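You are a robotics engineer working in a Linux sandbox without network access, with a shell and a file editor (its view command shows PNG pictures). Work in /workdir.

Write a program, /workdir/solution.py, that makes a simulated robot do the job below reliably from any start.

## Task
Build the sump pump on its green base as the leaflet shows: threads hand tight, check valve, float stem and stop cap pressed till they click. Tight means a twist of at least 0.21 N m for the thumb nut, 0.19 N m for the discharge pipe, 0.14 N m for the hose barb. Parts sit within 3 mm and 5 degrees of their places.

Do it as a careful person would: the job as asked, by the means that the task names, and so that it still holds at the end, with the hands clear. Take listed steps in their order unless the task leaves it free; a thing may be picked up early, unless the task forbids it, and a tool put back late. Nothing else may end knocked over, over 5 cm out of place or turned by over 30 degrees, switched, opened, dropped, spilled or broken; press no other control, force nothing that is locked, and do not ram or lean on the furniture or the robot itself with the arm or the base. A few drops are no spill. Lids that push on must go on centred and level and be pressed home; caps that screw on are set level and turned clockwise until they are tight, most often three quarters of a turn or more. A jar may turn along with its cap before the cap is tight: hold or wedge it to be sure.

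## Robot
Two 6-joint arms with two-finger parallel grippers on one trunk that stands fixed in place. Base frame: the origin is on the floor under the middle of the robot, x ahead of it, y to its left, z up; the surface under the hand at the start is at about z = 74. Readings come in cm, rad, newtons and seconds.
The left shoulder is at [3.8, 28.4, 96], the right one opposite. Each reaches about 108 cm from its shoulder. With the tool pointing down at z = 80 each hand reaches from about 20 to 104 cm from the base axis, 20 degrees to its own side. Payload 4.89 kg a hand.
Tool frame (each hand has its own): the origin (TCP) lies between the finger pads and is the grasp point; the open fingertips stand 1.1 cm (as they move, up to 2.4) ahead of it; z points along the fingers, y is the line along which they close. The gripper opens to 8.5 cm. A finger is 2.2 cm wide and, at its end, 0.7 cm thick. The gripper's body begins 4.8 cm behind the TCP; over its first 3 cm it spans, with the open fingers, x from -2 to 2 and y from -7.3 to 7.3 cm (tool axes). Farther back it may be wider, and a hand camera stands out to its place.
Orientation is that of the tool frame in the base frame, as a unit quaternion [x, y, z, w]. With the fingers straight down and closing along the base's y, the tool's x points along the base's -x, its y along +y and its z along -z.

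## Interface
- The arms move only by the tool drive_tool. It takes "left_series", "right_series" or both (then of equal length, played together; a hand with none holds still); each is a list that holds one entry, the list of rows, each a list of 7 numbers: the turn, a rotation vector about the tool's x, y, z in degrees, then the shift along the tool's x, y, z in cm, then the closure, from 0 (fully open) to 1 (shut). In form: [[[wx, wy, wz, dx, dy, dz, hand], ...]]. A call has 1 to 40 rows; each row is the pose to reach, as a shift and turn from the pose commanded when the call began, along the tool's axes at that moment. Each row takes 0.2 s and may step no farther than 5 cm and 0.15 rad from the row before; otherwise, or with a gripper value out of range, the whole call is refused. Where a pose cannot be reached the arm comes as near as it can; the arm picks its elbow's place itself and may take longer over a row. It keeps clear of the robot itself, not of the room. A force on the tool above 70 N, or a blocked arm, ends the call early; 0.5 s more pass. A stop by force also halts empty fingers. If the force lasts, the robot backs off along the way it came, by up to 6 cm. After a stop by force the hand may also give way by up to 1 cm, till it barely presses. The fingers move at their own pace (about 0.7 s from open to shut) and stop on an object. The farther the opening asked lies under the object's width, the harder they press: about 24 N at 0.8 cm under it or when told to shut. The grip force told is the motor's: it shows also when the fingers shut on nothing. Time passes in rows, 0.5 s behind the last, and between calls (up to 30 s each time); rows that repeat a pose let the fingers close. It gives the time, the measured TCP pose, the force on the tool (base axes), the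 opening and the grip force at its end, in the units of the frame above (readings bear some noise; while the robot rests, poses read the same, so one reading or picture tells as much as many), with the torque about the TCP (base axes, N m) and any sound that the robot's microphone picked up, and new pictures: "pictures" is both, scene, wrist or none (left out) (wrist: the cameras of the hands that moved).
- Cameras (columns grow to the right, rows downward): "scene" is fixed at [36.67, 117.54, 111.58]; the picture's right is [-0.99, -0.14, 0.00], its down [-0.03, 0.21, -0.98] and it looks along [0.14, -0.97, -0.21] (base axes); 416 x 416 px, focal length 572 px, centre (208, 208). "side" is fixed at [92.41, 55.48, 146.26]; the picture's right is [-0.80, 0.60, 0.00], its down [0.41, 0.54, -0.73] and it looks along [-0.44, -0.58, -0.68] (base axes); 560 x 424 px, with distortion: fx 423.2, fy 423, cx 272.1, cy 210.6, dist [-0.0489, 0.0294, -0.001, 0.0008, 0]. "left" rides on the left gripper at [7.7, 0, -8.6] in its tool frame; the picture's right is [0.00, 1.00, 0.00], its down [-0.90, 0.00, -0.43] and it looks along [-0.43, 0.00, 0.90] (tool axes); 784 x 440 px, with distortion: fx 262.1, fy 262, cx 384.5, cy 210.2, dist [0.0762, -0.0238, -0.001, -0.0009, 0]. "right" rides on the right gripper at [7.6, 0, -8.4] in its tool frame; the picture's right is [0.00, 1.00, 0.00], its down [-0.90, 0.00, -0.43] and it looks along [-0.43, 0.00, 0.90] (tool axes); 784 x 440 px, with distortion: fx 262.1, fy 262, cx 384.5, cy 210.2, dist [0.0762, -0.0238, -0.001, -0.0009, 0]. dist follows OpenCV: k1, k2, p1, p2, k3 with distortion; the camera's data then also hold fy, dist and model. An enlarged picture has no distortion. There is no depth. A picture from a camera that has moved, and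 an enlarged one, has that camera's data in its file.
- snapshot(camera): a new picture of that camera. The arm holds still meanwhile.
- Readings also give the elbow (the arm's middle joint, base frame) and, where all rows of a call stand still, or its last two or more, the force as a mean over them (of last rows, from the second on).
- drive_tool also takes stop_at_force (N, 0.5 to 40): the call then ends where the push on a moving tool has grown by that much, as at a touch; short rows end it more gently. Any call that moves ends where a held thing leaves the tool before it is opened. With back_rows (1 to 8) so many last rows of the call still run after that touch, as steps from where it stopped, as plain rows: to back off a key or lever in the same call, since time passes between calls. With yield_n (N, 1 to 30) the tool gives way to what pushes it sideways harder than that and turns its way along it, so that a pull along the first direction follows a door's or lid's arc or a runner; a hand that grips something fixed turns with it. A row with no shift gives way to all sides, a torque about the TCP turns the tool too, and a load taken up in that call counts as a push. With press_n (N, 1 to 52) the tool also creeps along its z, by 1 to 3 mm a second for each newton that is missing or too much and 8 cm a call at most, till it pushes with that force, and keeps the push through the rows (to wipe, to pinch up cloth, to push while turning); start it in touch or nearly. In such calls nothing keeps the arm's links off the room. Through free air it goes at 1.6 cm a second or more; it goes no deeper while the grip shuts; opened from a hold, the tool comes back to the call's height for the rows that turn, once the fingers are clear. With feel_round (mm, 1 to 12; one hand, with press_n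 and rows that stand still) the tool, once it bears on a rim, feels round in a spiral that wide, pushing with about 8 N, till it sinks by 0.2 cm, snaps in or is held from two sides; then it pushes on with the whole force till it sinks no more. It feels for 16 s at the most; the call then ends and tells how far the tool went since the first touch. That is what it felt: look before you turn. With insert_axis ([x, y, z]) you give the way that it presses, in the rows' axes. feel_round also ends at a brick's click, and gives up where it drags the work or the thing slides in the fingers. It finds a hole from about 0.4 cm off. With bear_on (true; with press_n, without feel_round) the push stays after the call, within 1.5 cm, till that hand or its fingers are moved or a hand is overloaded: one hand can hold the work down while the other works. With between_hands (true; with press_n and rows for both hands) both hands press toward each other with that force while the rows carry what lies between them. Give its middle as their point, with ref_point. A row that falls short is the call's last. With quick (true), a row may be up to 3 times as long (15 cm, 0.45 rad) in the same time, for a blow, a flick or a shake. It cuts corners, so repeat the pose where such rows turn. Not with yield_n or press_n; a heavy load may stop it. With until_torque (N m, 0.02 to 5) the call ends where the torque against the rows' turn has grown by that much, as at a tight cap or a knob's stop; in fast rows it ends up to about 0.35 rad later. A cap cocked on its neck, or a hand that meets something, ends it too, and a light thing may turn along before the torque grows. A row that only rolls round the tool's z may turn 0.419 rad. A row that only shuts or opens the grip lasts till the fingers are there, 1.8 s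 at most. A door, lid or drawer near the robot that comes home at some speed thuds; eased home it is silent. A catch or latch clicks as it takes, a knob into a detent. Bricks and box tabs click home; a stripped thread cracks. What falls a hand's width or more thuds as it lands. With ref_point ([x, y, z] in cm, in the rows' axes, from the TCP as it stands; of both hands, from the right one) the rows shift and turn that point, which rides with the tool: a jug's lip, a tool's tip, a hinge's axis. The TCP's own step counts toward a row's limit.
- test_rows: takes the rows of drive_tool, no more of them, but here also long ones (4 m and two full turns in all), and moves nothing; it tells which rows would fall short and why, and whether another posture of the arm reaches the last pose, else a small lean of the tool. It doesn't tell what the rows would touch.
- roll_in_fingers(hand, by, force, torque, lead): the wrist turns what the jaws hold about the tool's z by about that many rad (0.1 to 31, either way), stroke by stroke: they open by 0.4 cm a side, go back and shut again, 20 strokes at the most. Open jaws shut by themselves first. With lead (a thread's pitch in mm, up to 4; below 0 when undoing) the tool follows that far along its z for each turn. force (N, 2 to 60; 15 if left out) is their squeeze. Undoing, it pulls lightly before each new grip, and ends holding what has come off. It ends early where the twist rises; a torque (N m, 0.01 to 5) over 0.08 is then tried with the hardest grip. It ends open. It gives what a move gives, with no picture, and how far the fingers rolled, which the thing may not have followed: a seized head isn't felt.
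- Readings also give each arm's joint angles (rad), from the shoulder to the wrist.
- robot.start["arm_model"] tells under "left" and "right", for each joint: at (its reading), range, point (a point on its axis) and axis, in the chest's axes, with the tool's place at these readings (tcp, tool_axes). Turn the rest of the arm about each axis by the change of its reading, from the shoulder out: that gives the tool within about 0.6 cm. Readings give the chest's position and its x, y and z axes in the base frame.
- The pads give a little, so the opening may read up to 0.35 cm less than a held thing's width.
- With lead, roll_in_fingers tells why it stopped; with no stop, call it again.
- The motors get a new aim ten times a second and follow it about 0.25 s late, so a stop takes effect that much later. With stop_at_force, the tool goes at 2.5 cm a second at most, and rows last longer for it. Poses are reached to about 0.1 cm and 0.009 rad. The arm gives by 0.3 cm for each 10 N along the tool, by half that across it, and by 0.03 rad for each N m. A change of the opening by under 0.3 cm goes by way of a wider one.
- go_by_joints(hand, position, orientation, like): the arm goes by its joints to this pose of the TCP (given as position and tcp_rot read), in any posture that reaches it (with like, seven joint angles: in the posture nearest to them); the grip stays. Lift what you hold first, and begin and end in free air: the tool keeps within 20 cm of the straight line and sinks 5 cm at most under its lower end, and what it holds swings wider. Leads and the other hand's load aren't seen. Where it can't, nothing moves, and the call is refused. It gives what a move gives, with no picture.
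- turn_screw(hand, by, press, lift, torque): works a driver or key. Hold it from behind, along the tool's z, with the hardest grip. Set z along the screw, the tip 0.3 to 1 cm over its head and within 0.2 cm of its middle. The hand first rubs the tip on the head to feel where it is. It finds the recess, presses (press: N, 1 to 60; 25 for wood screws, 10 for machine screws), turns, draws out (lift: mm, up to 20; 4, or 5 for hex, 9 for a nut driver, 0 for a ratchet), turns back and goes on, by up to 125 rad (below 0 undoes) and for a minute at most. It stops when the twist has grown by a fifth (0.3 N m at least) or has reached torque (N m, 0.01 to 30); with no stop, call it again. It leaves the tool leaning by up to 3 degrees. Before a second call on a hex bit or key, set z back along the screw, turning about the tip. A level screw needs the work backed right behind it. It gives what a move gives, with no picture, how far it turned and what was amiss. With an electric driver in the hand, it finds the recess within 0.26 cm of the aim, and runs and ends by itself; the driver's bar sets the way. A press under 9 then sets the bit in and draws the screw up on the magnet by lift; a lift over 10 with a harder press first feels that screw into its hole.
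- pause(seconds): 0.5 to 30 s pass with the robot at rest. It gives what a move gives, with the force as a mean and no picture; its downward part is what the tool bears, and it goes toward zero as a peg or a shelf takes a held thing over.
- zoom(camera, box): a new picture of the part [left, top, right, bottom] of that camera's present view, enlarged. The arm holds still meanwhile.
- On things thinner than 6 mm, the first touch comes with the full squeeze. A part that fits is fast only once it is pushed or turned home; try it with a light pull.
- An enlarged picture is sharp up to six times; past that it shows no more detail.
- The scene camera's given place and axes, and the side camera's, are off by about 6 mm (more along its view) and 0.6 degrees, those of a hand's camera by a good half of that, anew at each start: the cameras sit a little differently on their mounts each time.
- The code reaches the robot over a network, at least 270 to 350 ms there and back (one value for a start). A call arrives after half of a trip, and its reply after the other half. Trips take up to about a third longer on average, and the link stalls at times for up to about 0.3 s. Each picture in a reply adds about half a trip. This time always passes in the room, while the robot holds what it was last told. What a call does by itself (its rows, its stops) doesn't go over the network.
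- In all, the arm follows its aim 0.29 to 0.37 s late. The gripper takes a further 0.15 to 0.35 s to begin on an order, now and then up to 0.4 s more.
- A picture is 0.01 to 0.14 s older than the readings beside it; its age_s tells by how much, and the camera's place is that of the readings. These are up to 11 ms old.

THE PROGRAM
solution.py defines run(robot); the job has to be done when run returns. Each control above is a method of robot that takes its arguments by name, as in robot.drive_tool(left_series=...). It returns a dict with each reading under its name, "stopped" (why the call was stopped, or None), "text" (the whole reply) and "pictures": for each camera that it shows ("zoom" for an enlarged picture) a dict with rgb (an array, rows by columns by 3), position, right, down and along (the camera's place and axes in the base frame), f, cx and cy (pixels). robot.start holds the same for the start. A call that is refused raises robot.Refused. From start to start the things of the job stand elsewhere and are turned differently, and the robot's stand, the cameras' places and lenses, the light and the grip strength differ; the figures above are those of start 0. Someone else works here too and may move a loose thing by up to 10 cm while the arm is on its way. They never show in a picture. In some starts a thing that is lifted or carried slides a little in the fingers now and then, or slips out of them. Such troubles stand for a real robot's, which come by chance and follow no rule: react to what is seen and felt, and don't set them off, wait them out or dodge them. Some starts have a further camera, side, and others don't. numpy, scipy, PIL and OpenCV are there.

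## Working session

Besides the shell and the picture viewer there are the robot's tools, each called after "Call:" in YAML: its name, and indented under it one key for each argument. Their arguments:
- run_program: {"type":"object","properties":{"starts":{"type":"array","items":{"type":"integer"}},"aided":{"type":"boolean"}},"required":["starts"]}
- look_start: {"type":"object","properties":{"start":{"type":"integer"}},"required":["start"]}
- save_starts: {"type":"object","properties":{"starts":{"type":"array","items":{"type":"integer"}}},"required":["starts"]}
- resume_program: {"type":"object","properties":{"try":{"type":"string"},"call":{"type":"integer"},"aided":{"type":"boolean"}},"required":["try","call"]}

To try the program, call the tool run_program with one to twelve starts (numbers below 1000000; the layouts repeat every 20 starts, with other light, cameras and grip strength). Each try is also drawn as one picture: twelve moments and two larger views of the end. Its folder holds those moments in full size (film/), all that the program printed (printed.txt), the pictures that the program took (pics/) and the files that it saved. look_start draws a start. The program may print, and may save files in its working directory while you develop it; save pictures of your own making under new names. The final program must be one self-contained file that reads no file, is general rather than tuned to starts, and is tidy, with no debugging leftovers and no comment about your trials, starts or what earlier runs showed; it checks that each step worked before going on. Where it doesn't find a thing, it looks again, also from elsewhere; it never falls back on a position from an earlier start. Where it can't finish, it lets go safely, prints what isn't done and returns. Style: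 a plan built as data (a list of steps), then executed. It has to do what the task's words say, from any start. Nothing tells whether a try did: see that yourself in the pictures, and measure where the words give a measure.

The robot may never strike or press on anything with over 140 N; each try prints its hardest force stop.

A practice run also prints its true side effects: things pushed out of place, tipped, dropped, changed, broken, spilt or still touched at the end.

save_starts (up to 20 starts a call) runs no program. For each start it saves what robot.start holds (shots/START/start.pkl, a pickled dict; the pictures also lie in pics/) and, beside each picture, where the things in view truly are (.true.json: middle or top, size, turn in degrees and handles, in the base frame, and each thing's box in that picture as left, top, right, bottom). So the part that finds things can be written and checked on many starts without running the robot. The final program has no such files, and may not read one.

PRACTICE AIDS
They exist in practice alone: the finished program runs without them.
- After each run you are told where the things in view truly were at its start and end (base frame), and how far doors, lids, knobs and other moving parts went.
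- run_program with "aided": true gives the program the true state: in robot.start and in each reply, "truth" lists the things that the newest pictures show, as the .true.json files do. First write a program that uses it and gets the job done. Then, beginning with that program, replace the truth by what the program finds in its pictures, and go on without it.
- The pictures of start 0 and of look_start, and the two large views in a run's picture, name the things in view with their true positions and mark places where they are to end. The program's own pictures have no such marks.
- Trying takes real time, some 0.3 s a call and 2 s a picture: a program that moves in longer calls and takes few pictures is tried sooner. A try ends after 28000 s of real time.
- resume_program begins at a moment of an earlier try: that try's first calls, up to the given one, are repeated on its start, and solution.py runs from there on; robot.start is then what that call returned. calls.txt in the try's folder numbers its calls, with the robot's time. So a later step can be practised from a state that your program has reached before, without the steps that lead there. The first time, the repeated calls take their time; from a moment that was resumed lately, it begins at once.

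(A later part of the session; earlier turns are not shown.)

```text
truly, at the start (base frame, cm): thrust bush middle [51.4, -6.4, 74.4], turned 83.0 degrees; impeller middle [42.1, 4.8, 78.2], turned 60.0 degrees; inlet plate middle [55.6, 11.7, 75.3], turned -89.0 degrees; intake screen middle [42.8, 17.6, 75.4], turned -93.0 degrees; seal plate middle [69.9, 12.5, 75.4], turned -86.0 degrees; shaft seal middle [49.0, -12.9, 74.6], turned -30.0 degrees; pump motor middle [43.0, -25.5, 79.0], turned 15.0 degrees; pump yoke middle [43.2, -11.2, 74.5], turned 1.0 degrees; float spacer middle [72.9, -15.9, 75.5], turned -72.0 degrees; float middle [46.2, -38.0, 76.5], turned -177.0 degrees; thumb nut middle [77.1, -7.1, 74.7], turned -177.0 degrees; thumb nut middle [37.6, -37.6, 74.7], turned -117.0 degrees; discharge pipe middle [52.1, -31.0, 78.2], turned -178.0 degrees; check valve middle [59.4, -30.9, 77.0], turned -36.0 degrees; hose barb middle [67.3, -26.7, 76.5], turned 120.0 degrees; float stem middle [79.8, -33.6, 82.3], turned -106.0 degrees
truly, at the end (base frame, cm): thrust bush middle [62.4, -9.5, 75.8], turned 121.0 degrees; impeller middle [62.5, -9.5, 80.4], turned 169.0 degrees; inlet plate middle [62.4, -9.5, 78.8], turned -105.0 degrees; intake screen middle [62.4, -9.5, 80.2], turned -154.0 degrees; seal plate middle [62.5, -9.5, 82.3], turned -118.0 degrees; shaft seal middle [62.5, -9.5, 82.9], turned -17.0 degrees; pump motor middle [62.5, -9.5, 87.3], turned -91.0 degrees; pump yoke middle [62.5, -9.5, 90.3], turned -91.0 degrees; float spacer middle [62.5, 0.3, 78.9], turned -68.0 degrees; float middle [62.5, 0.3, 82.9], turned -146.0 degrees; thumb nut middle [56.5, -9.5, 91.5], turned -78.0 degrees; thumb nut middle [68.5, -9.5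, 91.5], turned -169.0 degrees; discharge pipe middle [62.4, -19.3, 81.7], turned -178.0 degrees; check valve middle [62.5, -19.3, 86.9], turned -21.0 degrees; hose barb middle [62.5, -19.3, 91.2], turned 134.0 degrees; float stem middle [62.5, 0.3, 82.9], turned -73.0 degrees
                                                                                                                                                                                                                                                                                                                                                                                                                                                                                                                                                                                                                                                                                                                                                                                                                                                                                                                                                                                                                                                                                                                                                                                                                                                                                                                                                                                                                                                     .
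s1 examined 0.21 tilt 59
s1 examined 0.30 tilt 86
s1 examined 0.28 tilt 62
s1 examined 0.33 tilt 24
s1 examined 0.29 tilt 28
s1 examined 0.26 tilt 59
s1 examined 0.28 tilt 40
s1 examined 0.26 tilt 41
s1 examined 0.28 tilt 48
s1 examined 0.23 tilt 26
s1 examined 0.28 tilt 55
s1 TIPPED impeller
s1 examined 0.41 tilt 118
s1 examined 0.27 tilt 18
s1 examined 0.24 tilt 57
s1 examined 0.24 tilt 74
s1 examined 0.42 tilt 117
s1 examined 0.06 tilt 0
s1 examined 0.24 tilt 59
s1 examined 0.31 tilt 42
s1 examined 0.26 tilt 34
s1 examined 0.79 tilt 0
s1 impeller: the impeller is not to be seen
s1 examined 0.26 tilt 9
s1 examined 0.26 tilt 44
s1 examined 0.27 tilt 28
s1 examined 0.27 tilt 51
s1 examined 0.69 tilt 110
s1 impeller: the fingers did not shut on the impeller
s1 impeller: the impeller was not where it had been
s1 examined 0.77 tilt 0
s1 examined 0.67 tilt 0
s2 inlet plate: the inlet plate slipped out of the fingers
s2 examined 0.77 tilt 41
s5 TIPPED shaft seal
s5 examined 0.58 tilt 85
s8 TIPPED pump yoke
s19 TIPPED stop cap
s19 examined 0.65 tilt 90
s19 == end after call 1126, real 6982

start 64: the program ran to its end; ended at 798 s after 232 calls; force stops 0; side effects: none; picture: runs/026_start64/film.png
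truly, at the start (base frame, cm): thrust bush middle [49.7, 11.3, 74.4], turned -108.0 degrees; impeller middle [42.1, 19.3, 78.2], turned -97.0 degrees; inlet plate middle [58.7, 31.5, 75.3], turned -89.0 degrees; intake screen middle [45.1, 31.9, 75.4], turned -97.0 degrees; seal plate middle [72.5, 31.5, 75.4], turned 171.0 degrees; shaft seal middle [75.3, -5.3, 74.6], turned 179.0 degrees; pump motor middle [42.4, -8.5, 79.0], turned 88.0 degrees; pump yoke middle [42.0, 5.5, 74.5], turned 0.0 degrees; float spacer middle [63.2, -11.4, 75.5], turned 74.0 degrees; float middle [43.5, -27.1, 76.5], turned 163.0 degrees; thumb nut middle [49.8, 4.4, 74.7], turned -31.0 degrees; thumb nut middle [40.7, -19.1, 74.7], turned 93.0 degrees; discharge pipe middle [75.0, 15.5, 78.2], turned 27.0 degrees; check valve middle [56.1, -16.9, 77.0], turned -139.0 degrees; hose barb middle [68.9, -14.6, 76.5], turned 41.0 degrees; float stem middle [77.8, -22.1, 82.3], turned -101.0 degrees
truly, at the end (base frame, cm): thrust bush middle [62.4, 5.5, 75.8], turned -124.0 degrees; impeller middle [64.3, 21.1, 75.8], turned -83.0 degrees; inlet plate middle [58.7, 31.5, 75.3], turned -89.0 degrees; intake screen middle [45.1, 31.9, 75.4], turned -97.0 degrees; seal plate middle [72.5, 31.5, 75.4], turned 171.0 degrees; shaft seal middle [75.3, -5.3, 74.6], turned 179.0 degrees; pump motor middle [42.4, -8.5, 79.0], turned 88.0 degrees; pump yoke middle [42.0, 5.5, 74.5], turned 0.0 degrees; float spacer middle [63.2, -11.4, 75.5], turned 74.0 degrees; float middle [43.5, -27.1, 76.5], turned 163.0 degrees; thumb nut middle [49.8, 4.4, 74.7], turned -31.0 degrees; thumb nut middle [40.7, -19.1, 74.7], turned 93.0 degrees; discharge pipe middle [75.0, 15.5, 78.2], turned 27.0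 degrees; check valve middle [56.1, -16.9, 77.0], turned -139.0 degrees; hose barb middle [68.9, -14.6, 76.5], turned 41.0 degrees; float stem middle [77.8, -22.1, 82.3], turned -101.0 degrees
                                                                                                                                                                                                                                                                                                                                                                                                                                                                                                                                                                                                                                                                                                                                                                                                                                                                                                                                                                                                                                                                                                                                                                                                                                                                                                                                                                                                                                                                                                                                                                                                                                                                                                                                                                                                                                          .
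s0 thrust bush: the thrust bush slipped out of the fingers
s0 examined 0.71 tilt 0
s0 thrust bush: the thrust bush slipped out of the fingers
s0 examined 0.75 tilt 0
s1 TIPPED impeller
s1 examined 0.22 tilt 0
s1 examined 0.39 tilt 113
s1 examined 0.24 tilt 144
s1 examined 0.26 tilt 139
s1 examined 0.72 tilt 0
s1 impeller: the impeller is not to be seen
s1 examined 0.16 tilt 80
s1 examined 0.15 tilt 100
s1 examined 0.23 tilt 10
s1 examined 0.15 tilt 157
s1 examined 0.30 tilt 79
s1 examined 0.73 tilt 0
s1 examined 0.68 tilt 0
s1 impeller: the impeller is not to be seen
s1 ].entry: raise Trouble('step failed')
                                                   ^^^^^^^^^^^^^^^^^^^^^^^^^^^^
<run_path>.Trouble: step failed

start 65: the program ran to its end; ended at 966 s after 250 calls; force stops 0; side effects: none; picture: runs/026_start65/film.png
truly, at the start (base frame, cm): thrust bush middle [53.2, 21.0, 74.4], turned -164.0 degrees; impeller middle [37.5, 16.5, 78.2], turned 98.0 degrees; inlet plate middle [56.1, 32.0, 75.3], turned -104.0 degrees; intake screen middle [36.5, 31.9, 75.4], turned -90.0 degrees; seal plate middle [71.2, 27.7, 75.4], turned -90.0 degrees; shaft seal middle [69.4, -0.4, 74.6], turned -126.0 degrees; pump motor middle [37.1, -13.4, 79.0], turned 83.0 degrees; pump yoke middle [38.5, 1.7, 74.5], turned -23.0 degrees; float spacer middle [67.2, -13.0, 75.5], turned 10.0 degrees; float middle [36.1, -27.3, 76.5], turned 149.0 degrees; thumb nut middle [47.2, 6.0, 74.7], turned 102.0 degrees; thumb nut middle [69.0, -7.8, 74.7], turned -21.0 degrees; discharge pipe middle [51.0, -22.2, 78.2], turned -105.0 degrees; check valve middle [55.5, -14.6, 77.0], turned -91.0 degrees; hose barb middle [47.8, -11.1, 76.5], turned -159.0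 degrees; float stem middle [63.8, -22.1, 82.3], turned -88.0 degrees
truly, at the end (base frame, cm): thrust bush middle [57.5, 5.5, 75.8], turned -180.0 degrees; impeller middle [68.2, 14.1, 75.9], turned 60.0 degrees; inlet plate middle [56.1, 32.0, 75.3], turned -104.0 degrees; intake screen middle [36.5, 31.9, 75.4], turned -90.0 degrees; seal plate middle [71.2, 27.7, 75.4], turned -90.0 degrees; shaft seal middle [69.4, -0.4, 74.6], turned -126.0 degrees; pump motor middle [37.1, -13.4, 79.0], turned 83.0 degrees; pump yoke middle [38.5, 1.7, 74.5], turned -23.0 degrees; float spacer middle [67.2, -13.0, 75.5], turned 10.0 degrees; float middle [36.1, -27.3, 76.5], turned 149.0 degrees; thumb nut middle [47.2, 6.0, 74.7], turned 102.0 degrees; thumb nut middle [69.0, -7.8, 74.7], turned -21.0 degrees; discharge pipe middle [51.0, -22.2, 78.2], turned -105.0 degrees; check valve middle [55.5, -14.6, 77.0], turned -91.0 degrees; hose barb middle [47.8, -11.1, 76.5], turned -159.0 degrees; float stem middle [63.8, -22.1, 82.3], turned -88.0 degrees
                                                                                                                                                                                                                                                                                                                                                                                                                                                                                                                                                                                                                                                                                                                                                                                                                                                                                                                                                                                                                                                                                                                                                                                                                                                                                                                                                                                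                                                                                                                                                                                                                                                                                                                                                                                                                  .
s1 TIPPED impeller
s1 examined 0.24 tilt 11
s1 examined 0.26 tilt 135
s1 examined 0.28 tilt 0
s1 examined 0.14 tilt 15
s1 impeller: the impeller is not to be seen
s1 examined 0.25 tilt 117
s1 examined 0.03 tilt 180
s1 examined 0.23 tilt 121
s1 examined 0.30 tilt 112
s1 examined 0.03 tilt 0
s1 examined 0.35 tilt 47
s1 examined 0.32 tilt 157
s1 examined 0.43 tilt 13
s1 impeller: the impeller was not where it had been
s1 examined 0.28 tilt 0
s1 examined 0.15 tilt 121
s1 examined 0.33 tilt 112
s1 examined 0.33 tilt 155
s1 examined 0.22 tilt 15
s1 examined 0.29 tilt 0
s1 impeller: the impeller is not to be seen
s1 ].entry: raise Trouble('step failed')
                                                   ^^^^^^^^^^^^^^^^^^^^^^^^^^^^
<run_path>.Trouble: step failed

start 66: the program ran to its end; ended at 827 s after 208 calls; force stops 0; side effects: none; picture: runs/026_start66/film.png
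truly, at the start (base frame, cm): thrust bush middle [69.4, -14.7, 74.4], turned -129.0 degrees; impeller middle [38.0, 8.8, 78.2], turned -172.0 degrees; inlet plate middle [53.1, 22.0, 75.3], turned -107.0 degrees; intake screen middle [39.2, 22.7, 75.4], turned -86.0 degrees; seal plate middle [67.7, 16.4, 75.4], turned -85.0 degrees; shaft seal middle [47.2, 11.1, 74.6], turned 106.0 degrees; pump motor middle [37.4, -18.2, 79.0], turned 90.0 degrees; pump yoke middle [35.1, -4.4, 74.5], turned -1.0 degrees; float spacer middle [63.5, -19.4, 75.5], turned 160.0 degrees; float middle [39.1, -29.0, 76.5], turned -80.0 degrees; thumb nut middle [48.9, -22.7, 74.7], turned -50.0 degrees; thumb nut middle [42.8, -5.1, 74.7], turned 50.0 degrees; discharge pipe middle [85.4, -28.3, 78.2], turned 71.0 degrees; check valve middle [50.6, -31.7, 77.0], turned -58.0 degrees; hose barb middle [56.8, -20.6, 76.5], turned -47.0 degrees; float stem middle [62.7, -32.5, 82.3], turned -88.0 degrees
truly, at the end (base frame, cm): thrust bush middle [57.5, -4.6, 75.8], turned -114.0 degrees; impeller middle [46.4, 2.0, 75.9], turned 125.0 degrees; inlet plate middle [53.1, 22.0, 75.3], turned -107.0 degrees; intake screen middle [39.2, 22.7, 75.4], turned -86.0 degrees; seal plate middle [67.7, 16.4, 75.4], turned -85.0 degrees; shaft seal middle [47.2, 11.1, 74.6], turned 106.0 degrees; pump motor middle [37.4, -18.2, 79.0], turned 90.0 degrees; pump yoke middle [35.1, -4.4, 74.5], turned -1.0 degrees; float spacer middle [63.5, -19.4, 75.5], turned 160.0 degrees; float middle [39.1, -29.0, 76.5], turned -80.0 degrees; thumb nut middle [48.9, -22.7, 74.7], turned -50.0 degrees; thumb nut middle [42.8, -5.1, 74.7], turned 50.0 degrees; discharge pipe middle [85.4, -28.3, 78.2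], turned 71.0 degrees; check valve middle [50.6, -31.7, 77.0], turned -58.0 degrees; hose barb middle [56.8, -20.6, 76.5], turned -47.0 degrees; float stem middle [62.7, -32.5, 82.3], turned -88.0 degrees
                                                                                                                                                                                                                                                                                                                                                                                                                                                                                                                                                                                                                                                                                                                                                                                                                                                                                                                                                                                                                                                                                                                                                                                                                                                                                                                                                                                                                                                                                                                                                                                                                                                                                                                                                                                                                                                                                                                                     .
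s1 TIPPED impeller
s1 examined 0.32 tilt 82
s1 examined 0.35 tilt 119
s1 examined 0.33 tilt 109
s1 examined 0.32 tilt 62
s1 examined 0.34 tilt 112
s1 examined 0.21 tilt 0
s1 examined 0.42 tilt 64
s1 impeller: the impeller is not to be seen
s1 examined 0.18 tilt 7
s1 examined 0.29 tilt 112
s1 examined 0.33 tilt 108
s1 examined 0.16 tilt 0
s1 examined 0.38 tilt 72
s1 examined 0.27 tilt 9
s1 examined 0.13 tilt 55
s1 examined 0.22 tilt 90
s1 impeller: the impeller is not to be seen
s1 ].entry: raise Trouble('step failed')
                                                   ^^^^^^^^^^^^^^^^^^^^^^^^^^^^
<run_path>.Trouble: step failed

start 67: the program ran to its end; ended at 724 s after 223 calls; force stops 0; side effects: none; picture: runs/026_start67/film.png
truly, at the start (base frame, cm): thrust bush middle [56.4, 25.7, 74.4], turned -110.0 degrees; impeller middle [46.5, 24.7, 78.2], turned -109.0 degrees; inlet plate middle [56.3, 37.5, 75.3], turned -86.0 degrees; intake screen middle [42.7, 36.9, 75.4], turned -91.0 degrees; seal plate middle [72.2, 39.9, 75.4], turned -156.0 degrees; shaft seal middle [48.6, 6.2, 74.6], turned -49.0 degrees; pump motor middle [37.9, -5.0, 79.0], turned -121.0 degrees; pump yoke middle [42.0, 10.5, 74.5], turned 0.0 degrees; float spacer middle [63.1, -18.2, 75.5], turned -164.0 degrees; float middle [41.9, -16.8, 76.5], turned 26.0 degrees; thumb nut middle [76.6, 18.2, 74.7], turned -110.0 degrees; thumb nut middle [47.5, -1.1, 74.7], turned 65.0 degrees; discharge pipe middle [56.8, -11.6, 78.2], turned 83.0 degrees; check valve middle [76.4, -2.5, 77.0], turned 75.0 degrees; hose barb middle [63.3, -8.6, 76.5], turned -32.0 degrees; float stem middle [75.1, -15.6, 82.3], turned -63.0 degrees
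truly, at the end (base frame, cm): thrust bush middle [62.5, 10.5, 75.8], turned -90.0 degrees; impeller middle [68.5, 26.6, 75.8], turned -83.0 degrees; inlet plate middle [56.3, 37.5, 75.3], turned -86.0 degrees; intake screen middle [42.7, 36.9, 75.4], turned -91.0 degrees; seal plate middle [72.2, 39.9, 75.4], turned -156.0 degrees; shaft seal middle [48.6, 6.2, 74.6], turned -49.0 degrees; pump motor middle [37.9, -5.0, 79.0], turned -121.0 degrees; pump yoke middle [42.0, 10.5, 74.5], turned 0.0 degrees; float spacer middle [63.1, -18.2, 75.5], turned -164.0 degrees; float middle [41.9, -16.8, 76.5], turned 26.0 degrees; thumb nut middle [76.6, 18.2, 74.7], turned -110.0 degrees; thumb nut middle [47.5, -1.1, 74.7], turned 65.0 degrees; discharge pipe middle [56.8, -11.6, 78.2], turned 83.0 degrees; check valve middle [76.4, -2.5, 77.0], turned 75.0 degrees; hose barb middle [63.3, -8.6, 76.5], turned -32.0 degrees; float stem middle [75.1, -15.6, 82.3], turned -63.0 degrees
                                                                                                                                                                                                                                                                                                                                                                                                                                                                                                                                                                                                                                                                                                                                                                                                                                                                                                                                                                                                                                                                                                                                                                                                                                                                                                                                                                                                                                                           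                                                                                                                                                                                                                                                                                                                                                                                                                                                                                                                                                                                                            .
s0 TIPPED thrust bush
s0 examined 0.67 tilt 90
s1 TIPPED impeller
s1 examined 0.21 tilt 13
s1 examined 0.13 tilt 71
s1 examined 0.19 tilt 142
s1 examined 0.77 tilt 0
s1 examined 0.68 tilt 0
s1 impeller: the impeller is not to be seen
s1 examined 0.20 tilt 14
s1 examined 0.69 tilt 180
s1 examined 0.43 tilt 0
s1 impeller: the impeller is not to be seen
s1 ].entry: raise Trouble('step failed')
                                                   ^^^^^^^^^^^^^^^^^^^^^^^^^^^^
<run_path>.Trouble: step failed

start 68: the program ran to its end; ended at 627 s after 179 calls; force stops 0; side effects: none; picture: runs/026_start68/film.png
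truly, at the start (base frame, cm): thrust bush middle [49.5, 17.9, 74.4], turned -174.0 degrees; impeller middle [38.1, 16.4, 78.2], turned -89.0 degrees; inlet plate middle [51.9, 26.8, 75.3], turned 93.0 degrees; intake screen middle [39.5, 27.0, 75.4], turned -90.0 degrees; seal plate middle [66.1, 25.6, 75.4], turned 34.0 degrees; shaft seal middle [31.8, 12.0, 74.6], turned 105.0 degrees; pump motor middle [35.0, -17.6, 79.0], turned 139.0 degrees; pump yoke middle [38.0, 3.8, 74.5], turned 3.0 degrees; float spacer middle [68.4, -2.3, 75.5], turned 64.0 degrees; float middle [45.7, -18.2, 76.5], turned 9.0 degrees; thumb nut middle [45.0, -8.6, 74.7], turned -109.0 degrees; thumb nut middle [45.9, -2.3, 74.7], turned -89.0 degrees; discharge pipe middle [55.2, -19.4, 78.2], turned -174.0 degrees; check valve middle [47.9, -28.1, 77.0], turned -1.0 degrees; hose barb middle [69.5, 6.7, 76.5], turned -80.0 degrees; float stem middle [62.7, -18.6, 82.3], turned -84.0 degrees
truly, at the end (base frame, cm): thrust bush middle [57.5, 0.4, 75.8], turned 172.0 degrees; impeller middle [61.6, 15.1, 75.8], turned -112.0 degrees; inlet plate middle [51.9, 26.8, 75.3], turned 93.0 degrees; intake screen middle [39.5, 27.0, 75.4], turned -90.0 degrees; seal plate middle [66.1, 25.6, 75.4], turned 34.0 degrees; shaft seal middle [31.8, 12.0, 74.6], turned 105.0 degrees; pump motor middle [35.0, -17.6, 79.0], turned 139.0 degrees; pump yoke middle [38.0, 3.8, 74.5], turned 3.0 degrees; float spacer middle [68.4, -2.3, 75.5], turned 64.0 degrees; float middle [45.7, -18.2, 76.5], turned 9.0 degrees; thumb nut middle [45.0, -8.6, 74.7], turned -109.0 degrees; thumb nut middle [45.9, -2.3, 74.7], turned -89.0 degrees; discharge pipe middle [55.2, -19.4, 78.2], turned -174.0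 degrees; check valve middle [47.9, -28.1, 77.0], turned -1.0 degrees; hose barb middle [69.5, 6.7, 76.5], turned -80.0 degrees; float stem middle [62.7, -18.6, 82.3], turned -84.0 degrees
                                                                                                                                                                                                                                                                                                                                                                                                                                                                                                                                                                                                                                                                                                                                                                                                                                                                                                                                                                                                                                                                                                                                                                                                                                                                                                                                                                                                                                                                                                                                                                                                                                                                                                                                                                                                                                                                                                                                                                                                                                                                       .
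s1 TIPPED impeller
s1 examined 0.21 tilt 22
s1 examined 0.07 tilt 0
s1 examined 0.23 tilt 95
s1 examined 0.62 tilt 174
s1 impeller: the impeller is not to be seen
s1 examined 0.20 tilt 9
s1 examined 0.11 tilt 0
s1 examined 0.29 tilt 98
s1 examined 0.00 tilt 0
s1 examined 0.26 tilt 85
s1 examined 0.46 tilt 0
s1 impeller: the impeller is not to be seen
s1 ].entry: raise Trouble('step failed')
                                                   ^^^^^^^^^^^^^^^^^^^^^^^^^^^^
<run_path>.Trouble: step failed

start 69: the program ran to its end; ended at 2468 s after 892 calls; force stops 0; side effects: none; picture: runs/026_start69/film.png
truly, at the start (base frame, cm): thrust bush middle [46.3, 10.4, 74.4], turned -133.0 degrees; impeller middle [38.3, 13.8, 78.2], turned -98.0 degrees; inlet plate middle [53.2, 26.9, 75.3], turned -82.0 degrees; intake screen middle [39.8, 26.7, 75.4], turned -110.0 degrees; seal plate middle [65.9, 21.6, 75.4], turned -90.0 degrees; shaft seal middle [31.4, 4.5, 74.6], turned -66.0 degrees; pump motor middle [40.1, -15.0, 79.0], turned -12.0 degrees; pump yoke middle [38.0, 0.3, 74.5], turned 3.0 degrees; float spacer middle [54.0, -14.6, 75.5], turned 83.0 degrees; float middle [33.1, -33.0, 76.5], turned -71.0 degrees; thumb nut middle [49.2, -26.4, 74.7], turned -57.0 degrees; thumb nut middle [70.7, 7.0, 74.7], turned 87.0 degrees; discharge pipe middle [40.6, -26.5, 78.2], turned 18.0 degrees; check valve middle [71.9, -20.6, 77.0], turned 160.0 degrees; hose barb middle [49.1, -15.9, 76.5], turned 170.0 degrees; float stem middle [58.2, -21.3, 82.3], turned -86.0 degrees
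truly, at the end (base frame, cm): thrust bush middle [57.5, 0.5, 75.8], turned -132.0 degrees; impeller middle [57.4, 0.5, 80.4], turned 35.0 degrees; inlet plate middle [57.5, 0.5, 78.8], turned -104.0 degrees; intake screen middle [57.5, 0.5, 80.2], turned -170.0 degrees; seal plate middle [57.4, 0.5, 82.3], turned -122.0 degrees; shaft seal middle [57.4, 0.5, 82.9], turned -168.0 degrees; pump motor middle [57.4, 0.6, 87.3], turned -89.0 degrees; pump yoke middle [57.5, 0.5, 90.3], turned -90.0 degrees; float spacer middle [57.5, 10.3, 78.9], turned 120.0 degrees; float middle [57.5, 10.3, 82.9], turned -25.0 degrees; thumb nut middle [63.5, 0.5, 91.5], turned -125.0 degrees; thumb nut middle [51.5, 0.5, 91.5], turned -177.0 degrees; discharge pipe middle [57.5, -9.3, 81.7], turned 33.0 degrees; check valve middle [57.5, -9.3, 86.9], turned 173.0 degrees; hose barb middle [57.5, -9.3, 91.2], turned 178.0 degrees; float stem middle [57.5, 10.3, 82.9], turned -56.0 degrees
                                                                                                                                                                                                                                                                                                                                                                                                                                                                                                                                                                                                                                                                                                                                                                                                                                                                                                                                                                                                                                                                                                                                                                                                                                                                                                                                                                                                                                                                 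                                                                                                                                                                                                                                          .
s1 TIPPED impeller
s1 examined 0.16 tilt 14
s1 examined 0.18 tilt 6
s1 examined 0.18 tilt 25
s1 examined 0.00 tilt 0
s1 examined 0.07 tilt 0
s1 examined 0.75 tilt 180
s1 examined 0.58 tilt 0
s1 examined 0.24 tilt 89
s1 examined 0.65 tilt 0
s1 examined 0.66 tilt 0
s1 impeller: the impeller is not to be seen
s1 examined 0.16 tilt 90
s1 examined 0.22 tilt 116
s1 examined 0.25 tilt 119
s1 examined 0.12 tilt 0
s1 examined 0.21 tilt 69
s1 examined 0.13 tilt 57
s1 examined 0.31 tilt 109
s1 examined 0.70 tilt 110
s2 inlet plate: the inlet plate was not where it had been
s2 examined 0.83 tilt 0
s5 TIPPED shaft seal
s5 examined 0.52 tilt 83
s5 examined 0.53 tilt 83
s17 TIPPED float spacer
s17 examined 0.63 tilt 89
s19 tipping the stop cap was not where it had been
s19 examined 0.75 tilt 180
s19 examined 0.68 tilt 91
s19 == end after call 891, real 5629
```

```bash
cd /workdir; ls; ls src dev; wc -l src/*.py solution.py; ls -d */ | head -50
```

```text
dev
pics
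runs
shots
solution.py
src
start0
dev:
ba.py
bases.pkl
build.py
colours.pkl
common.py
debug.py
ed.py
exp_tip.py
geo.py
he0.npy
lay.py
layouts.pkl
lib0.py
log.py
mont.py
rz.py
rz2.py
rz3.py
show.py
sites.pkl
t_block.py
t_block2.py
t_cal.py
t_choose.py
t_col.py
t_col2.py
t_fit.py
t_search.py
t_seat.py
t_sites.py
t_spots.py
t_stray.py
t_survey.py
tr.py

src:
a_shapes.py
b_kit.py
c_vision.py
d_search.py
e_arm.py
f_site.py
g_job.py
   194 src/a_shapes.py
   145 src/b_kit.py
   179 src/c_vision.py
   263 src/d_search.py
   242 src/e_arm.py
   234 src/f_site.py
   541 src/g_job.py
  1917 solution.py
  3715 total
dev/
pics/
runs/
shots/
src/
start0/
```

```bash
cd /workdir; cat src/a_shapes.py src/b_kit.py
```

```text
"""Builds the sump pump on its green base, in the order of the leaflet.

Every part is found by matching a model of its edges to the pictures of the hand cameras. It is
gripped from above, measured again between the fingers, brought over its place and then set down,
pressed till it clicks or screwed tight, as PLAN says. Lengths are in cm, angles in rad.
"""
from collections import Counter
from copy import copy
from dataclasses import dataclass, replace
from functools import cache
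from itertools import product, takewhile

import cv2
import numpy as np
from scipy.ndimage import gaussian_filter, map_coordinates, maximum_filter
from scipy.optimize import least_squares, linear_sum_assignment
from scipy.spatial.distance import cdist
from scipy.spatial.transform import Rotation as Rot

UP = np.array([0.0, 0.0, 1.0])


# ---------------------------------------------------------------------------------------------
# Poses and solids
# ---------------------------------------------------------------------------------------------

def unit(v):
    return v / np.maximum(np.linalg.norm(v, axis=-1, keepdims=True), 1e-9)


def wrap(angle):
    return (angle + np.pi) % (2 * np.pi) - np.pi


def line(a, b, step):
    """Evenly spaced points between a and b, and the direction at each."""
    a, b = np.array(a, float), np.array(b, float)
    n = max(2, int(np.linalg.norm(b - a) / step))
    return a + ((np.arange(n) + 0.5) / n)[:, None] * (b - a), np.tile(unit(b - a), (n, 1))


def circle(x, y, z, radius, step):
    """Evenly spaced points on a level circle, and the direction at each."""
    a = np.linspace(0, 2 * np.pi, max(16, int(2 * np.pi * radius / step)), endpoint=False)
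    return (np.c_[x + radius * np.cos(a), y + radius * np.sin(a), z + 0 * a],
            np.c_[-np.sin(a), np.cos(a), 0 * a])


class Pose:
    """A rigid placement: the turn R, then the shift t."""

    def __init__(self, t=(0, 0, 0), R=None):
        self.t = np.array(t, float)
        self.R = np.eye(3) if R is None else R

    def __call__(self, points):
        return np.asarray(points, float) @ self.R.T + self.t

    def __mul__(self, other):
        return Pose(self(other.t), self.R @ other.R)

    def inv(self):
        return Pose(-self.t @ self.R, self.R.T)

    def nudged(self, change):
        """Shifted by three numbers and turned by three more, in its own axes."""
        return self * Pose(change[:3], Rot.from_rotvec(change[3:6]).as_matrix())

    def shifted(self, shift):
        return Pose(self.t + shift, self.R)

    def turned(self, turn, pivot):
        """Turned by a rotation vector about a point."""
        return Pose(pivot, Rot.from_rotvec(turn).as_matrix()) * self.shifted(-np.asarray(pivot))

    def angle_to(self, other):
        return np.arccos(np.clip((np.trace(self.R.T @ other.R) - 1) / 2, -1, 1))

    @property
    def yaw(self):
        return np.arctan2(-self.R[0, 1], self.R[1, 1])

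    @property
    def tilt(self):
        return float(np.arccos(np.clip(self.R[2, 2], -1, 1)))


def upright(place, yaw=0.0):
    return Pose(place, Rot.from_euler("z", yaw).as_matrix())


def tipped(angle):
    return Pose(R=Rot.from_euler("y", angle).as_matrix())


class Lathe:
    """A body of revolution round a vertical axis, given by its outline of (radius, height)."""

    def __init__(self, outline, at=(0.0, 0.0)):
        self.outline = np.array(outline, float)
        self.at = np.array([*at, 0.0])

    def hit(self, eye, rays):
        """For each ray the least t at which eye + t * ray meets the body."""
        o = eye - self.at
        a0, b0, c0 = (rays[:, :2] ** 2).sum(1), rays[:, :2] @ o[:2], o[:2] @ o[:2]
        first = np.full(len(rays), np.inf)
        with np.errstate(all="ignore"):
            for (r0, z0), (r1, z1) in zip(self.outline, np.roll(self.outline, -1, 0)):
                if z0 == z1:
                    t = (z0 - o[2]) / rays[:, 2]
                    r = np.sqrt(a0 * t * t + 2 * b0 * t + c0)
                    first = np.where((t > 0) & ((r - r0) * (r - r1) <= 0), np.minimum(first, t), first)
                elif r0 or r1:
                    slope = (r1 - r0) / (z1 - z0)
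                    p, q = r0 + slope * (o[2] - z0), slope * rays[:, 2]
                    a, b, c = a0 - q * q, b0 - p * q, c0 - p * p
                    for sign in (-1, 1):
                        t = (sign * np.sqrt(b * b - a * c) - b) / a
                        z = o[2] + t * rays[:, 2]
                        first = np.where((t > 0) & ((z - z0) * (z - z1) <= 0), np.minimum(first, t), first)
        return first

    def edges(self, eye, step):
        """Its rims and its silhouette as seen from eye."""
        found = [circle(*self.at[:2], z, r, step) for r, z in self.outline if r]
        o = eye - self.at
        for (r0, z0), (r1, z1) in zip(self.outline, self.outline[1:]):
            if z1 - z0 > 0.25 and r0:
                cosine = (r0 + (r1 - r0) / (z1 - z0) * (o[2] - z0)) / max(np.hypot(*o[:2]), 1e-6)
                for side in (-1, 1) if abs(cosine) < 1 else ():
                    a = np.arctan2(o[1], o[0]) + side * np.arccos(cosine)
                    out = np.array([np.cos(a), np.sin(a), 0])
                    found.append(line(self.at + r0 * out + z0 * UP, self.at + r1 * out + z1 * UP, step))
        return found

    def hoops(self):
        """Level circles (x, y, z, radius) that lie close together all over the body."""
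        return [(*self.at[:2], z, r) for a, b in zip(self.outline, self.outline[1:])
                for r, z in np.linspace(a, b, int(np.hypot(*(b - a)) / 0.9) + 2)[1:]]


class Slab:
    """A box from corner low to corner high; holes (x, y, radius) show on its top."""

    def __init__(self, low, high, holes=()):
        self.low, self.high = np.minimum(low, high).astype(float), np.maximum(low, high).astype(float)
        self.holes = holes

    def hit(self, eye, rays):
        with np.errstate(all="ignore"):
            a, b = (self.low - eye) / rays, (self.high - eye) / rays
        enter, leave = np.minimum(a, b).max(1), np.maximum(a, b).min(1)
        return np.where((enter <= leave) & (enter > 0), enter, np.inf)

    def edges(self, eye, step):
        (x0, y0, z0), (x1, y1, z1) = self.low, self.high
        corners = [(x0, y0), (x1, y0), (x1, y1), (x0, y1), (x0, y0)]
        found = [line((*a, z), (*b, z), step) for a, b in zip(corners, corners[1:]) for z in (z0, z1)]
        return found + [circle(x, y, z1, r, step) for x, y, r in self.holes]

    def hoops(self):
        """Points (x, y, z, 0) that lie close together on its face of greatest z and its two faces across x."""
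        xs, ys, zs = (np.linspace(a, b, int((b - a) / 0.9) + 2) for a, b in zip(self.low, self.high))
        return [(x, y, z, 0) for x, y, z in product(xs, ys, zs) if z == zs[-1] or x in (xs[0], xs[-1])]


def gaps(points, hoops, limit):
    """How far each point lies beside and above each hoop; hoops that are surely beyond the limit are left out."""
    middle = points[:, :2].mean(0)
    reach = np.linalg.norm(points[:, :2] - middle, axis=1).max() + limit
    hoops = hoops[(abs(np.linalg.norm(hoops[:, :2] - middle, axis=1) - hoops[:, 3]) < reach)
                  & (hoops[:, 2] > points[:, 2].min() - limit)]
    points = points[points[:, 2] < hoops[:, 2].max(initial=0) + limit]
    return abs(cdist(points[:, :2], hoops[:, :2]) - hoops[:, 3]), points[:, 2:] - hoops[:, 2]


def clearance(points, hoops, limit):
    """The least distance, up to the limit, of the points from the hoops and from all that lies under these."""
    beside, above = gaps(points, hoops, limit)
    return np.sqrt((beside ** 2 + np.maximum(above, 0) ** 2).min(initial=limit ** 2))


def headroom(points, hoops, margin):
    """How far the points have to rise to pass over the hoops with that margin."""
    beside, above = gaps(points, hoops, margin)
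    return margin - above[beside < margin].min(initial=margin)


def straight_hoop(point, away):
    """A hoop so wide that it is a straight line through the point; its middle lies in the direction away."""
    return (*np.add(point, np.multiply(away, 1e4)), 1e4)


# ---------------------------------------------------------------------------------------------
# The kit and the plan
# ---------------------------------------------------------------------------------------------

@dataclass(eq=False)
class Kind:
    """A kind of part. Heights count from its foot."""
    name: str
    bodies: list
    rings: list = ()    # (radius, height) of the rims that show best from above
    patch: tuple = ()   # (radius, height) of a circle on which its colour shows
    colour: str = ""
    width: float = 0    # between the fingers
    tips: float = 0     # height of the fingertips when it is gripped
    aside: float = 0    # how far from its axis it is gripped
    rests_at: float = 0  # height of its foot over the bench
    two_way: bool = False  # both of its ends are alike

    def __post_init__(self):
        self.hoops = np.unique([hoop for body in self.bodies for hoop in body.hoops()], axis=0)
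        self.height = self.hoops[:, 2].max()
        self.radius = (np.hypot(*self.hoops[:, :2].T) + self.hoops[:, 3]).max()
        self.points = np.vstack([circle(*hoop, 0.9)[0] if hoop[3] else hoop[:3] for hoop in self.hoops])


@dataclass(eq=False)
class Thing:
    kind: Kind
    pose: Pose

    @property
    def points(self):
        return self.pose(self.kind.points)

    @property
    def hoops(self):
        if self.pose.tilt > 0.1:
            return np.pad(self.points, ((0, 0), (0, 1)))
        return np.c_[self.pose(self.kind.hoops[:, :3]), self.kind.hoops[:, 3]]

    @property
    def middle(self):
        return self.pose(UP * self.kind.height / 2)

    def hit(self, eye, rays):
        """For each ray the least t at which eye + t * ray meets the thing."""
        return np.min([body.hit(self.pose.inv()(eye), rays @ self.pose.R) for body in self.kind.bodies], axis=0)


@dataclass(eq=False)
class Step:
    """One thing to do with one part. Places are those of its foot, in the frame of the base."""
    how: str                # set, click or screw bring the part; face and tighten turn it in its place
    kind: Kind
    at: tuple
    entry: float = 0        # height of its foot when it first meets the work
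    hold: Kind = None       # the part that the other hand holds meanwhile
    early: float = 0        # how far above its place the fingers have to let it go
    catch: float = 0        # how far above its place its thread or its catch begins
    pitch: float = 0        # of its thread
    torque: float = 0       # N m that count as tight
    turns: float = 0        # so many turns only, where it is to be tightened later
    tilt: float = 0         # of a part that is put aside on the bench


def turned(*outline):
    return [Lathe(outline)]


ROD_X, ROD_TOP, SOCKET_Y, BOSS_Y = 6.0, 18.5, 9.8, -9.8
BASE = Kind("green base", [
    Lathe([(0, 0), (5.2, 0), (5.2, 4.2), (4.2, 4.2), (4.0, 4.0), (4.0, 1.4), (0.4, 1.4), (0.4, 2.87),
           (0.27, 3.0), (0, 3.0)]),
    Lathe([(0, 1.0), (1.2, 1.0), (1.2, 3.4), (0.78, 3.4), (0.64, 3.26), (0.64, 1.4), (0, 1.4)], (0, SOCKET_Y)),
    Lathe([(0, 1.0), (1.9, 1.0), (1.9, 3.35), (1.2, 3.35), (1.2, 4.56), (0, 4.56)], (0, BOSS_Y)),
    *[Lathe([(0, 1.0), (0.3, 1.0), (0.3, 18.35), (0.15, ROD_TOP), (0, ROD_TOP)], (x, 0)) for x in (-ROD_X, ROD_X)],
], [(5.2, 4.2), (4.1, 4.1)], (4.7, 4.2), "green")
LEAFLET = Kind("leaflet", [Slab((0, -22, 0), (0, 22, 30))], colour="pale")
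BUSH = Kind("thrust bush", turned((0.45, 0), (1.6, 0), (1.6, 0.8), (0.56, 0.8), (0.45, 0.69)),
            [(1.6, 0.8), (0.5, 0.8)], (1.1, 0.8), "brass", 3.2, 0.2, two_way=True)
IMPELLER = Kind("impeller", turned((0, 0), (3.4, 0), (3.4, 0.35), (1.0, 0.35), (1.0, 2.4), (0.5, 2.4),
                                   (0.5, 8.33), (0.32, 8.5), (0, 8.5)),
                [(3.4, 0.35)], (2.3, 0.7), "orange", 1.0, 4.6)
INLET = Kind("inlet plate", turned((1.7, 0), (3.95, 0), (3.95, 0.6), (5.2, 0.6), (5.2, 1.8), (4.82, 1.8),
                                   (4.64, 1.62), (4.64, 1.2), (2.2, 1.2), (2.2, 2.5), (1.7, 2.5)),
             [(5.2, 1.8), (1.7, 2.5)], (3.6, 1.2), "black", 4.4, 1.45)
SCREEN = Kind("intake screen", turned((4.2, 0), (4.6, 0), (4.6, 2.78), (4.2, 2.78)),
              [(4.6, 2.8), (4.2, 2.8)], (4.4, 2.8), "pale", 0.4, 1.75, aside=4.4, two_way=True)
PLATE = Kind("seal plate", turned((0.55, 0), (4.15, 0), (4.15, 0.65), (5.2, 0.65), (5.2, 1.3), (2.0, 1.3),
                                  (2.0, 2.56), (1.84, 2.7), (1.4, 2.7), (1.24, 2.56), (1.24, 1.5), (0.55, 1.5)),
             [(5.2, 1.3), (1.3, 2.65)], (3.8, 1.3), "grey", 4.0, 1.55)
SEAL = Kind("shaft seal", turned((0.54, 0), (1.2, 0), (1.2, 1.2), (0.65, 1.2), (0.54, 1.1)),
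            [(1.2, 1.2), (0.57, 1.2)], (0.9, 1.2), "red", 2.4, 0.5, two_way=True)
MOTOR = Kind("pump motor", turned((0, 0), (4.2, 0), (4.2, 7.0), (3.7, 7.5), (1.6, 7.5), (1.6, 9.8), (1.4, 10),
                                  (0, 10)),
             [(4.2, 7.0), (1.55, 9.9)], (3.2, 7.5), "blue", 3.2, 7.8)
YOKE = Kind("pump yoke", [Slab((-7.5, -2.4, 0), (7.5, 2.4, 1), [(-ROD_X, 0, 0.42), (0, 0, 1.69), (ROD_X, 0, 0.42)])],
            [(1.69, 1.0)], (2.1, 1.0), "yellow", 4.8, 0.2, two_way=True)
NUT = Kind("thumb nut", turned((0.34, 0), (0.78, 0), (0.78, 0.5), (1.47, 0.5), (1.47, 1.49), (0.34, 1.49)),
           [(1.47, 1.5), (0.32, 1.5)], (0.95, 1.5), "brass", 3.0, 0.35)
PIPE = Kind("discharge pipe", turned((0, 0), (1.87, 0), (1.87, 1.65), (1.74, 1.8), (1.34, 1.8), (1.34, 8.3),
                                     (1.14, 8.5), (0, 8.5)),
            [(1.3, 8.35)], (0.7, 8.5), "white", 2.7, 6.0)
VALVE = Kind("check valve", turned((0, 0), (1.86, 0), (1.86, 2.2), (2.29, 2.2), (2.29, 4.5), (2.0, 4.8), (1.2, 4.8),
                                   (1.2, 6), (0, 6)),
             [(2.3, 4.5), (1.2, 6.0)], (0.7, 6.0), "grey", 4.6, 2.5)
BARB = Kind("hose barb", turned((0, 0), (1.79, 0), (1.79, 1.62), (1.65, 1.78), (1.12, 1.78), (1.12, 4.2),
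                                (0.98, 5), (0.78, 5), (0.78, 2), (0, 2)),
            [(0.8, 5.0), (1.79, 1.65)], (0.95, 4.5), "brass", 2.2, 2.3)
BLOCK = Kind("block of the float stem", [Slab((-3.3, -3.3, 0), (3.3, 3.3, 3.0))])
STEM = Kind("float stem", turned((0, 0), (0.6, 0), (0.6, 14.85), (0.45, 15), (0, 15)),
            [(0.57, 14.9)], (0.25, 14.7), "white", 1.2, 10.5, rests_at=0.8, two_way=True)
SPACER = Kind("float spacer", turned((0.66, 0), (1.07, 0), (1.07, 2.98), (0.76, 2.98), (0.66, 2.88)),
              [(1.1, 3.0), (0.7, 3.0)], (0.92, 3.0), "yellow", 2.2, 1.9, two_way=True)
FLOAT = Kind("float", turned((0.68, 0), (2.1, 0), (2.7, 0.6), (2.7, 4.4), (2.1, 5), (0.9, 5), (0.68, 4.8)),
             [(2.7, 4.4), (0.72, 4.85)], (1.5, 5.0), "black", 5.4, 3.4, two_way=True)
CAP = Kind("stop cap", turned((0, 0), (1.19, 0), (1.19, 1.5), (1.03, 1.62), (0, 1.62)),
           [(1.17, 1.52)], (0.45, 1.6), "red", 2.4, 0.3)

# The yoke rocks on the motor, so the first nut only runs down to it until the second one is on.
# The valve can turn on the pipe, so the other hand holds it while the barb is tightened.
PLAN = [
    Step("set", BUSH, (0, 0, 1.4), entry=3.0),
    Step("set", IMPELLER, (0, 0, 2.2), entry=4.2),
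    Step("set", INLET, (0, 0, 3.6), entry=4.2),
    Step("set", SCREEN, (0, 0, 4.8), entry=5.4),
    Step("set", PLATE, (0, 0, 7.0), entry=10.7),
    Step("set", SEAL, (0, 0, 8.3), entry=10.7, early=1.0),
    Step("set", MOTOR, (0, 0, 8.3), entry=10.7),
    Step("face", MOTOR, (0, 0, 8.3)),
    Step("set", YOKE, (0, 0, 15.8), entry=ROD_TOP),
    Step("screw", NUT, (-ROD_X, 0, 16.8), entry=ROD_TOP, catch=0.57, pitch=0.1, torque=0.21, turns=5.2),
    Step("screw", NUT, (ROD_X, 0, 16.8), entry=ROD_TOP, catch=0.57, pitch=0.1, torque=0.21),
    Step("tighten", NUT, (-ROD_X, 0, 16.8), pitch=0.1, torque=0.21),
    Step("screw", PIPE, (0, BOSS_Y, 3.43), entry=4.56, catch=0.6, pitch=0.2, torque=0.19),
    Step("click", VALVE, (0, BOSS_Y, 9.93), entry=11.93, catch=0.6),
    Step("screw", BARB, (0, BOSS_Y, 14.73), entry=15.93, catch=0.6, pitch=0.2, torque=0.14, turns=2.7),
    Step("tighten", BARB, (0, BOSS_Y, 14.73), hold=VALVE, pitch=0.2, torque=0.14),
    Step("click", STEM, (0, SOCKET_Y, 1.4), entry=3.4, catch=0.6),
    Step("set", SPACER, (0, SOCKET_Y, 3.4), entry=16.4, early=4.5),
    Step("set", FLOAT, (0, SOCKET_Y, 6.4), entry=16.4, early=0.3),
    Step("click", CAP, (0, SOCKET_Y, 15.3), entry=16.4, catch=0.6),
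]
```

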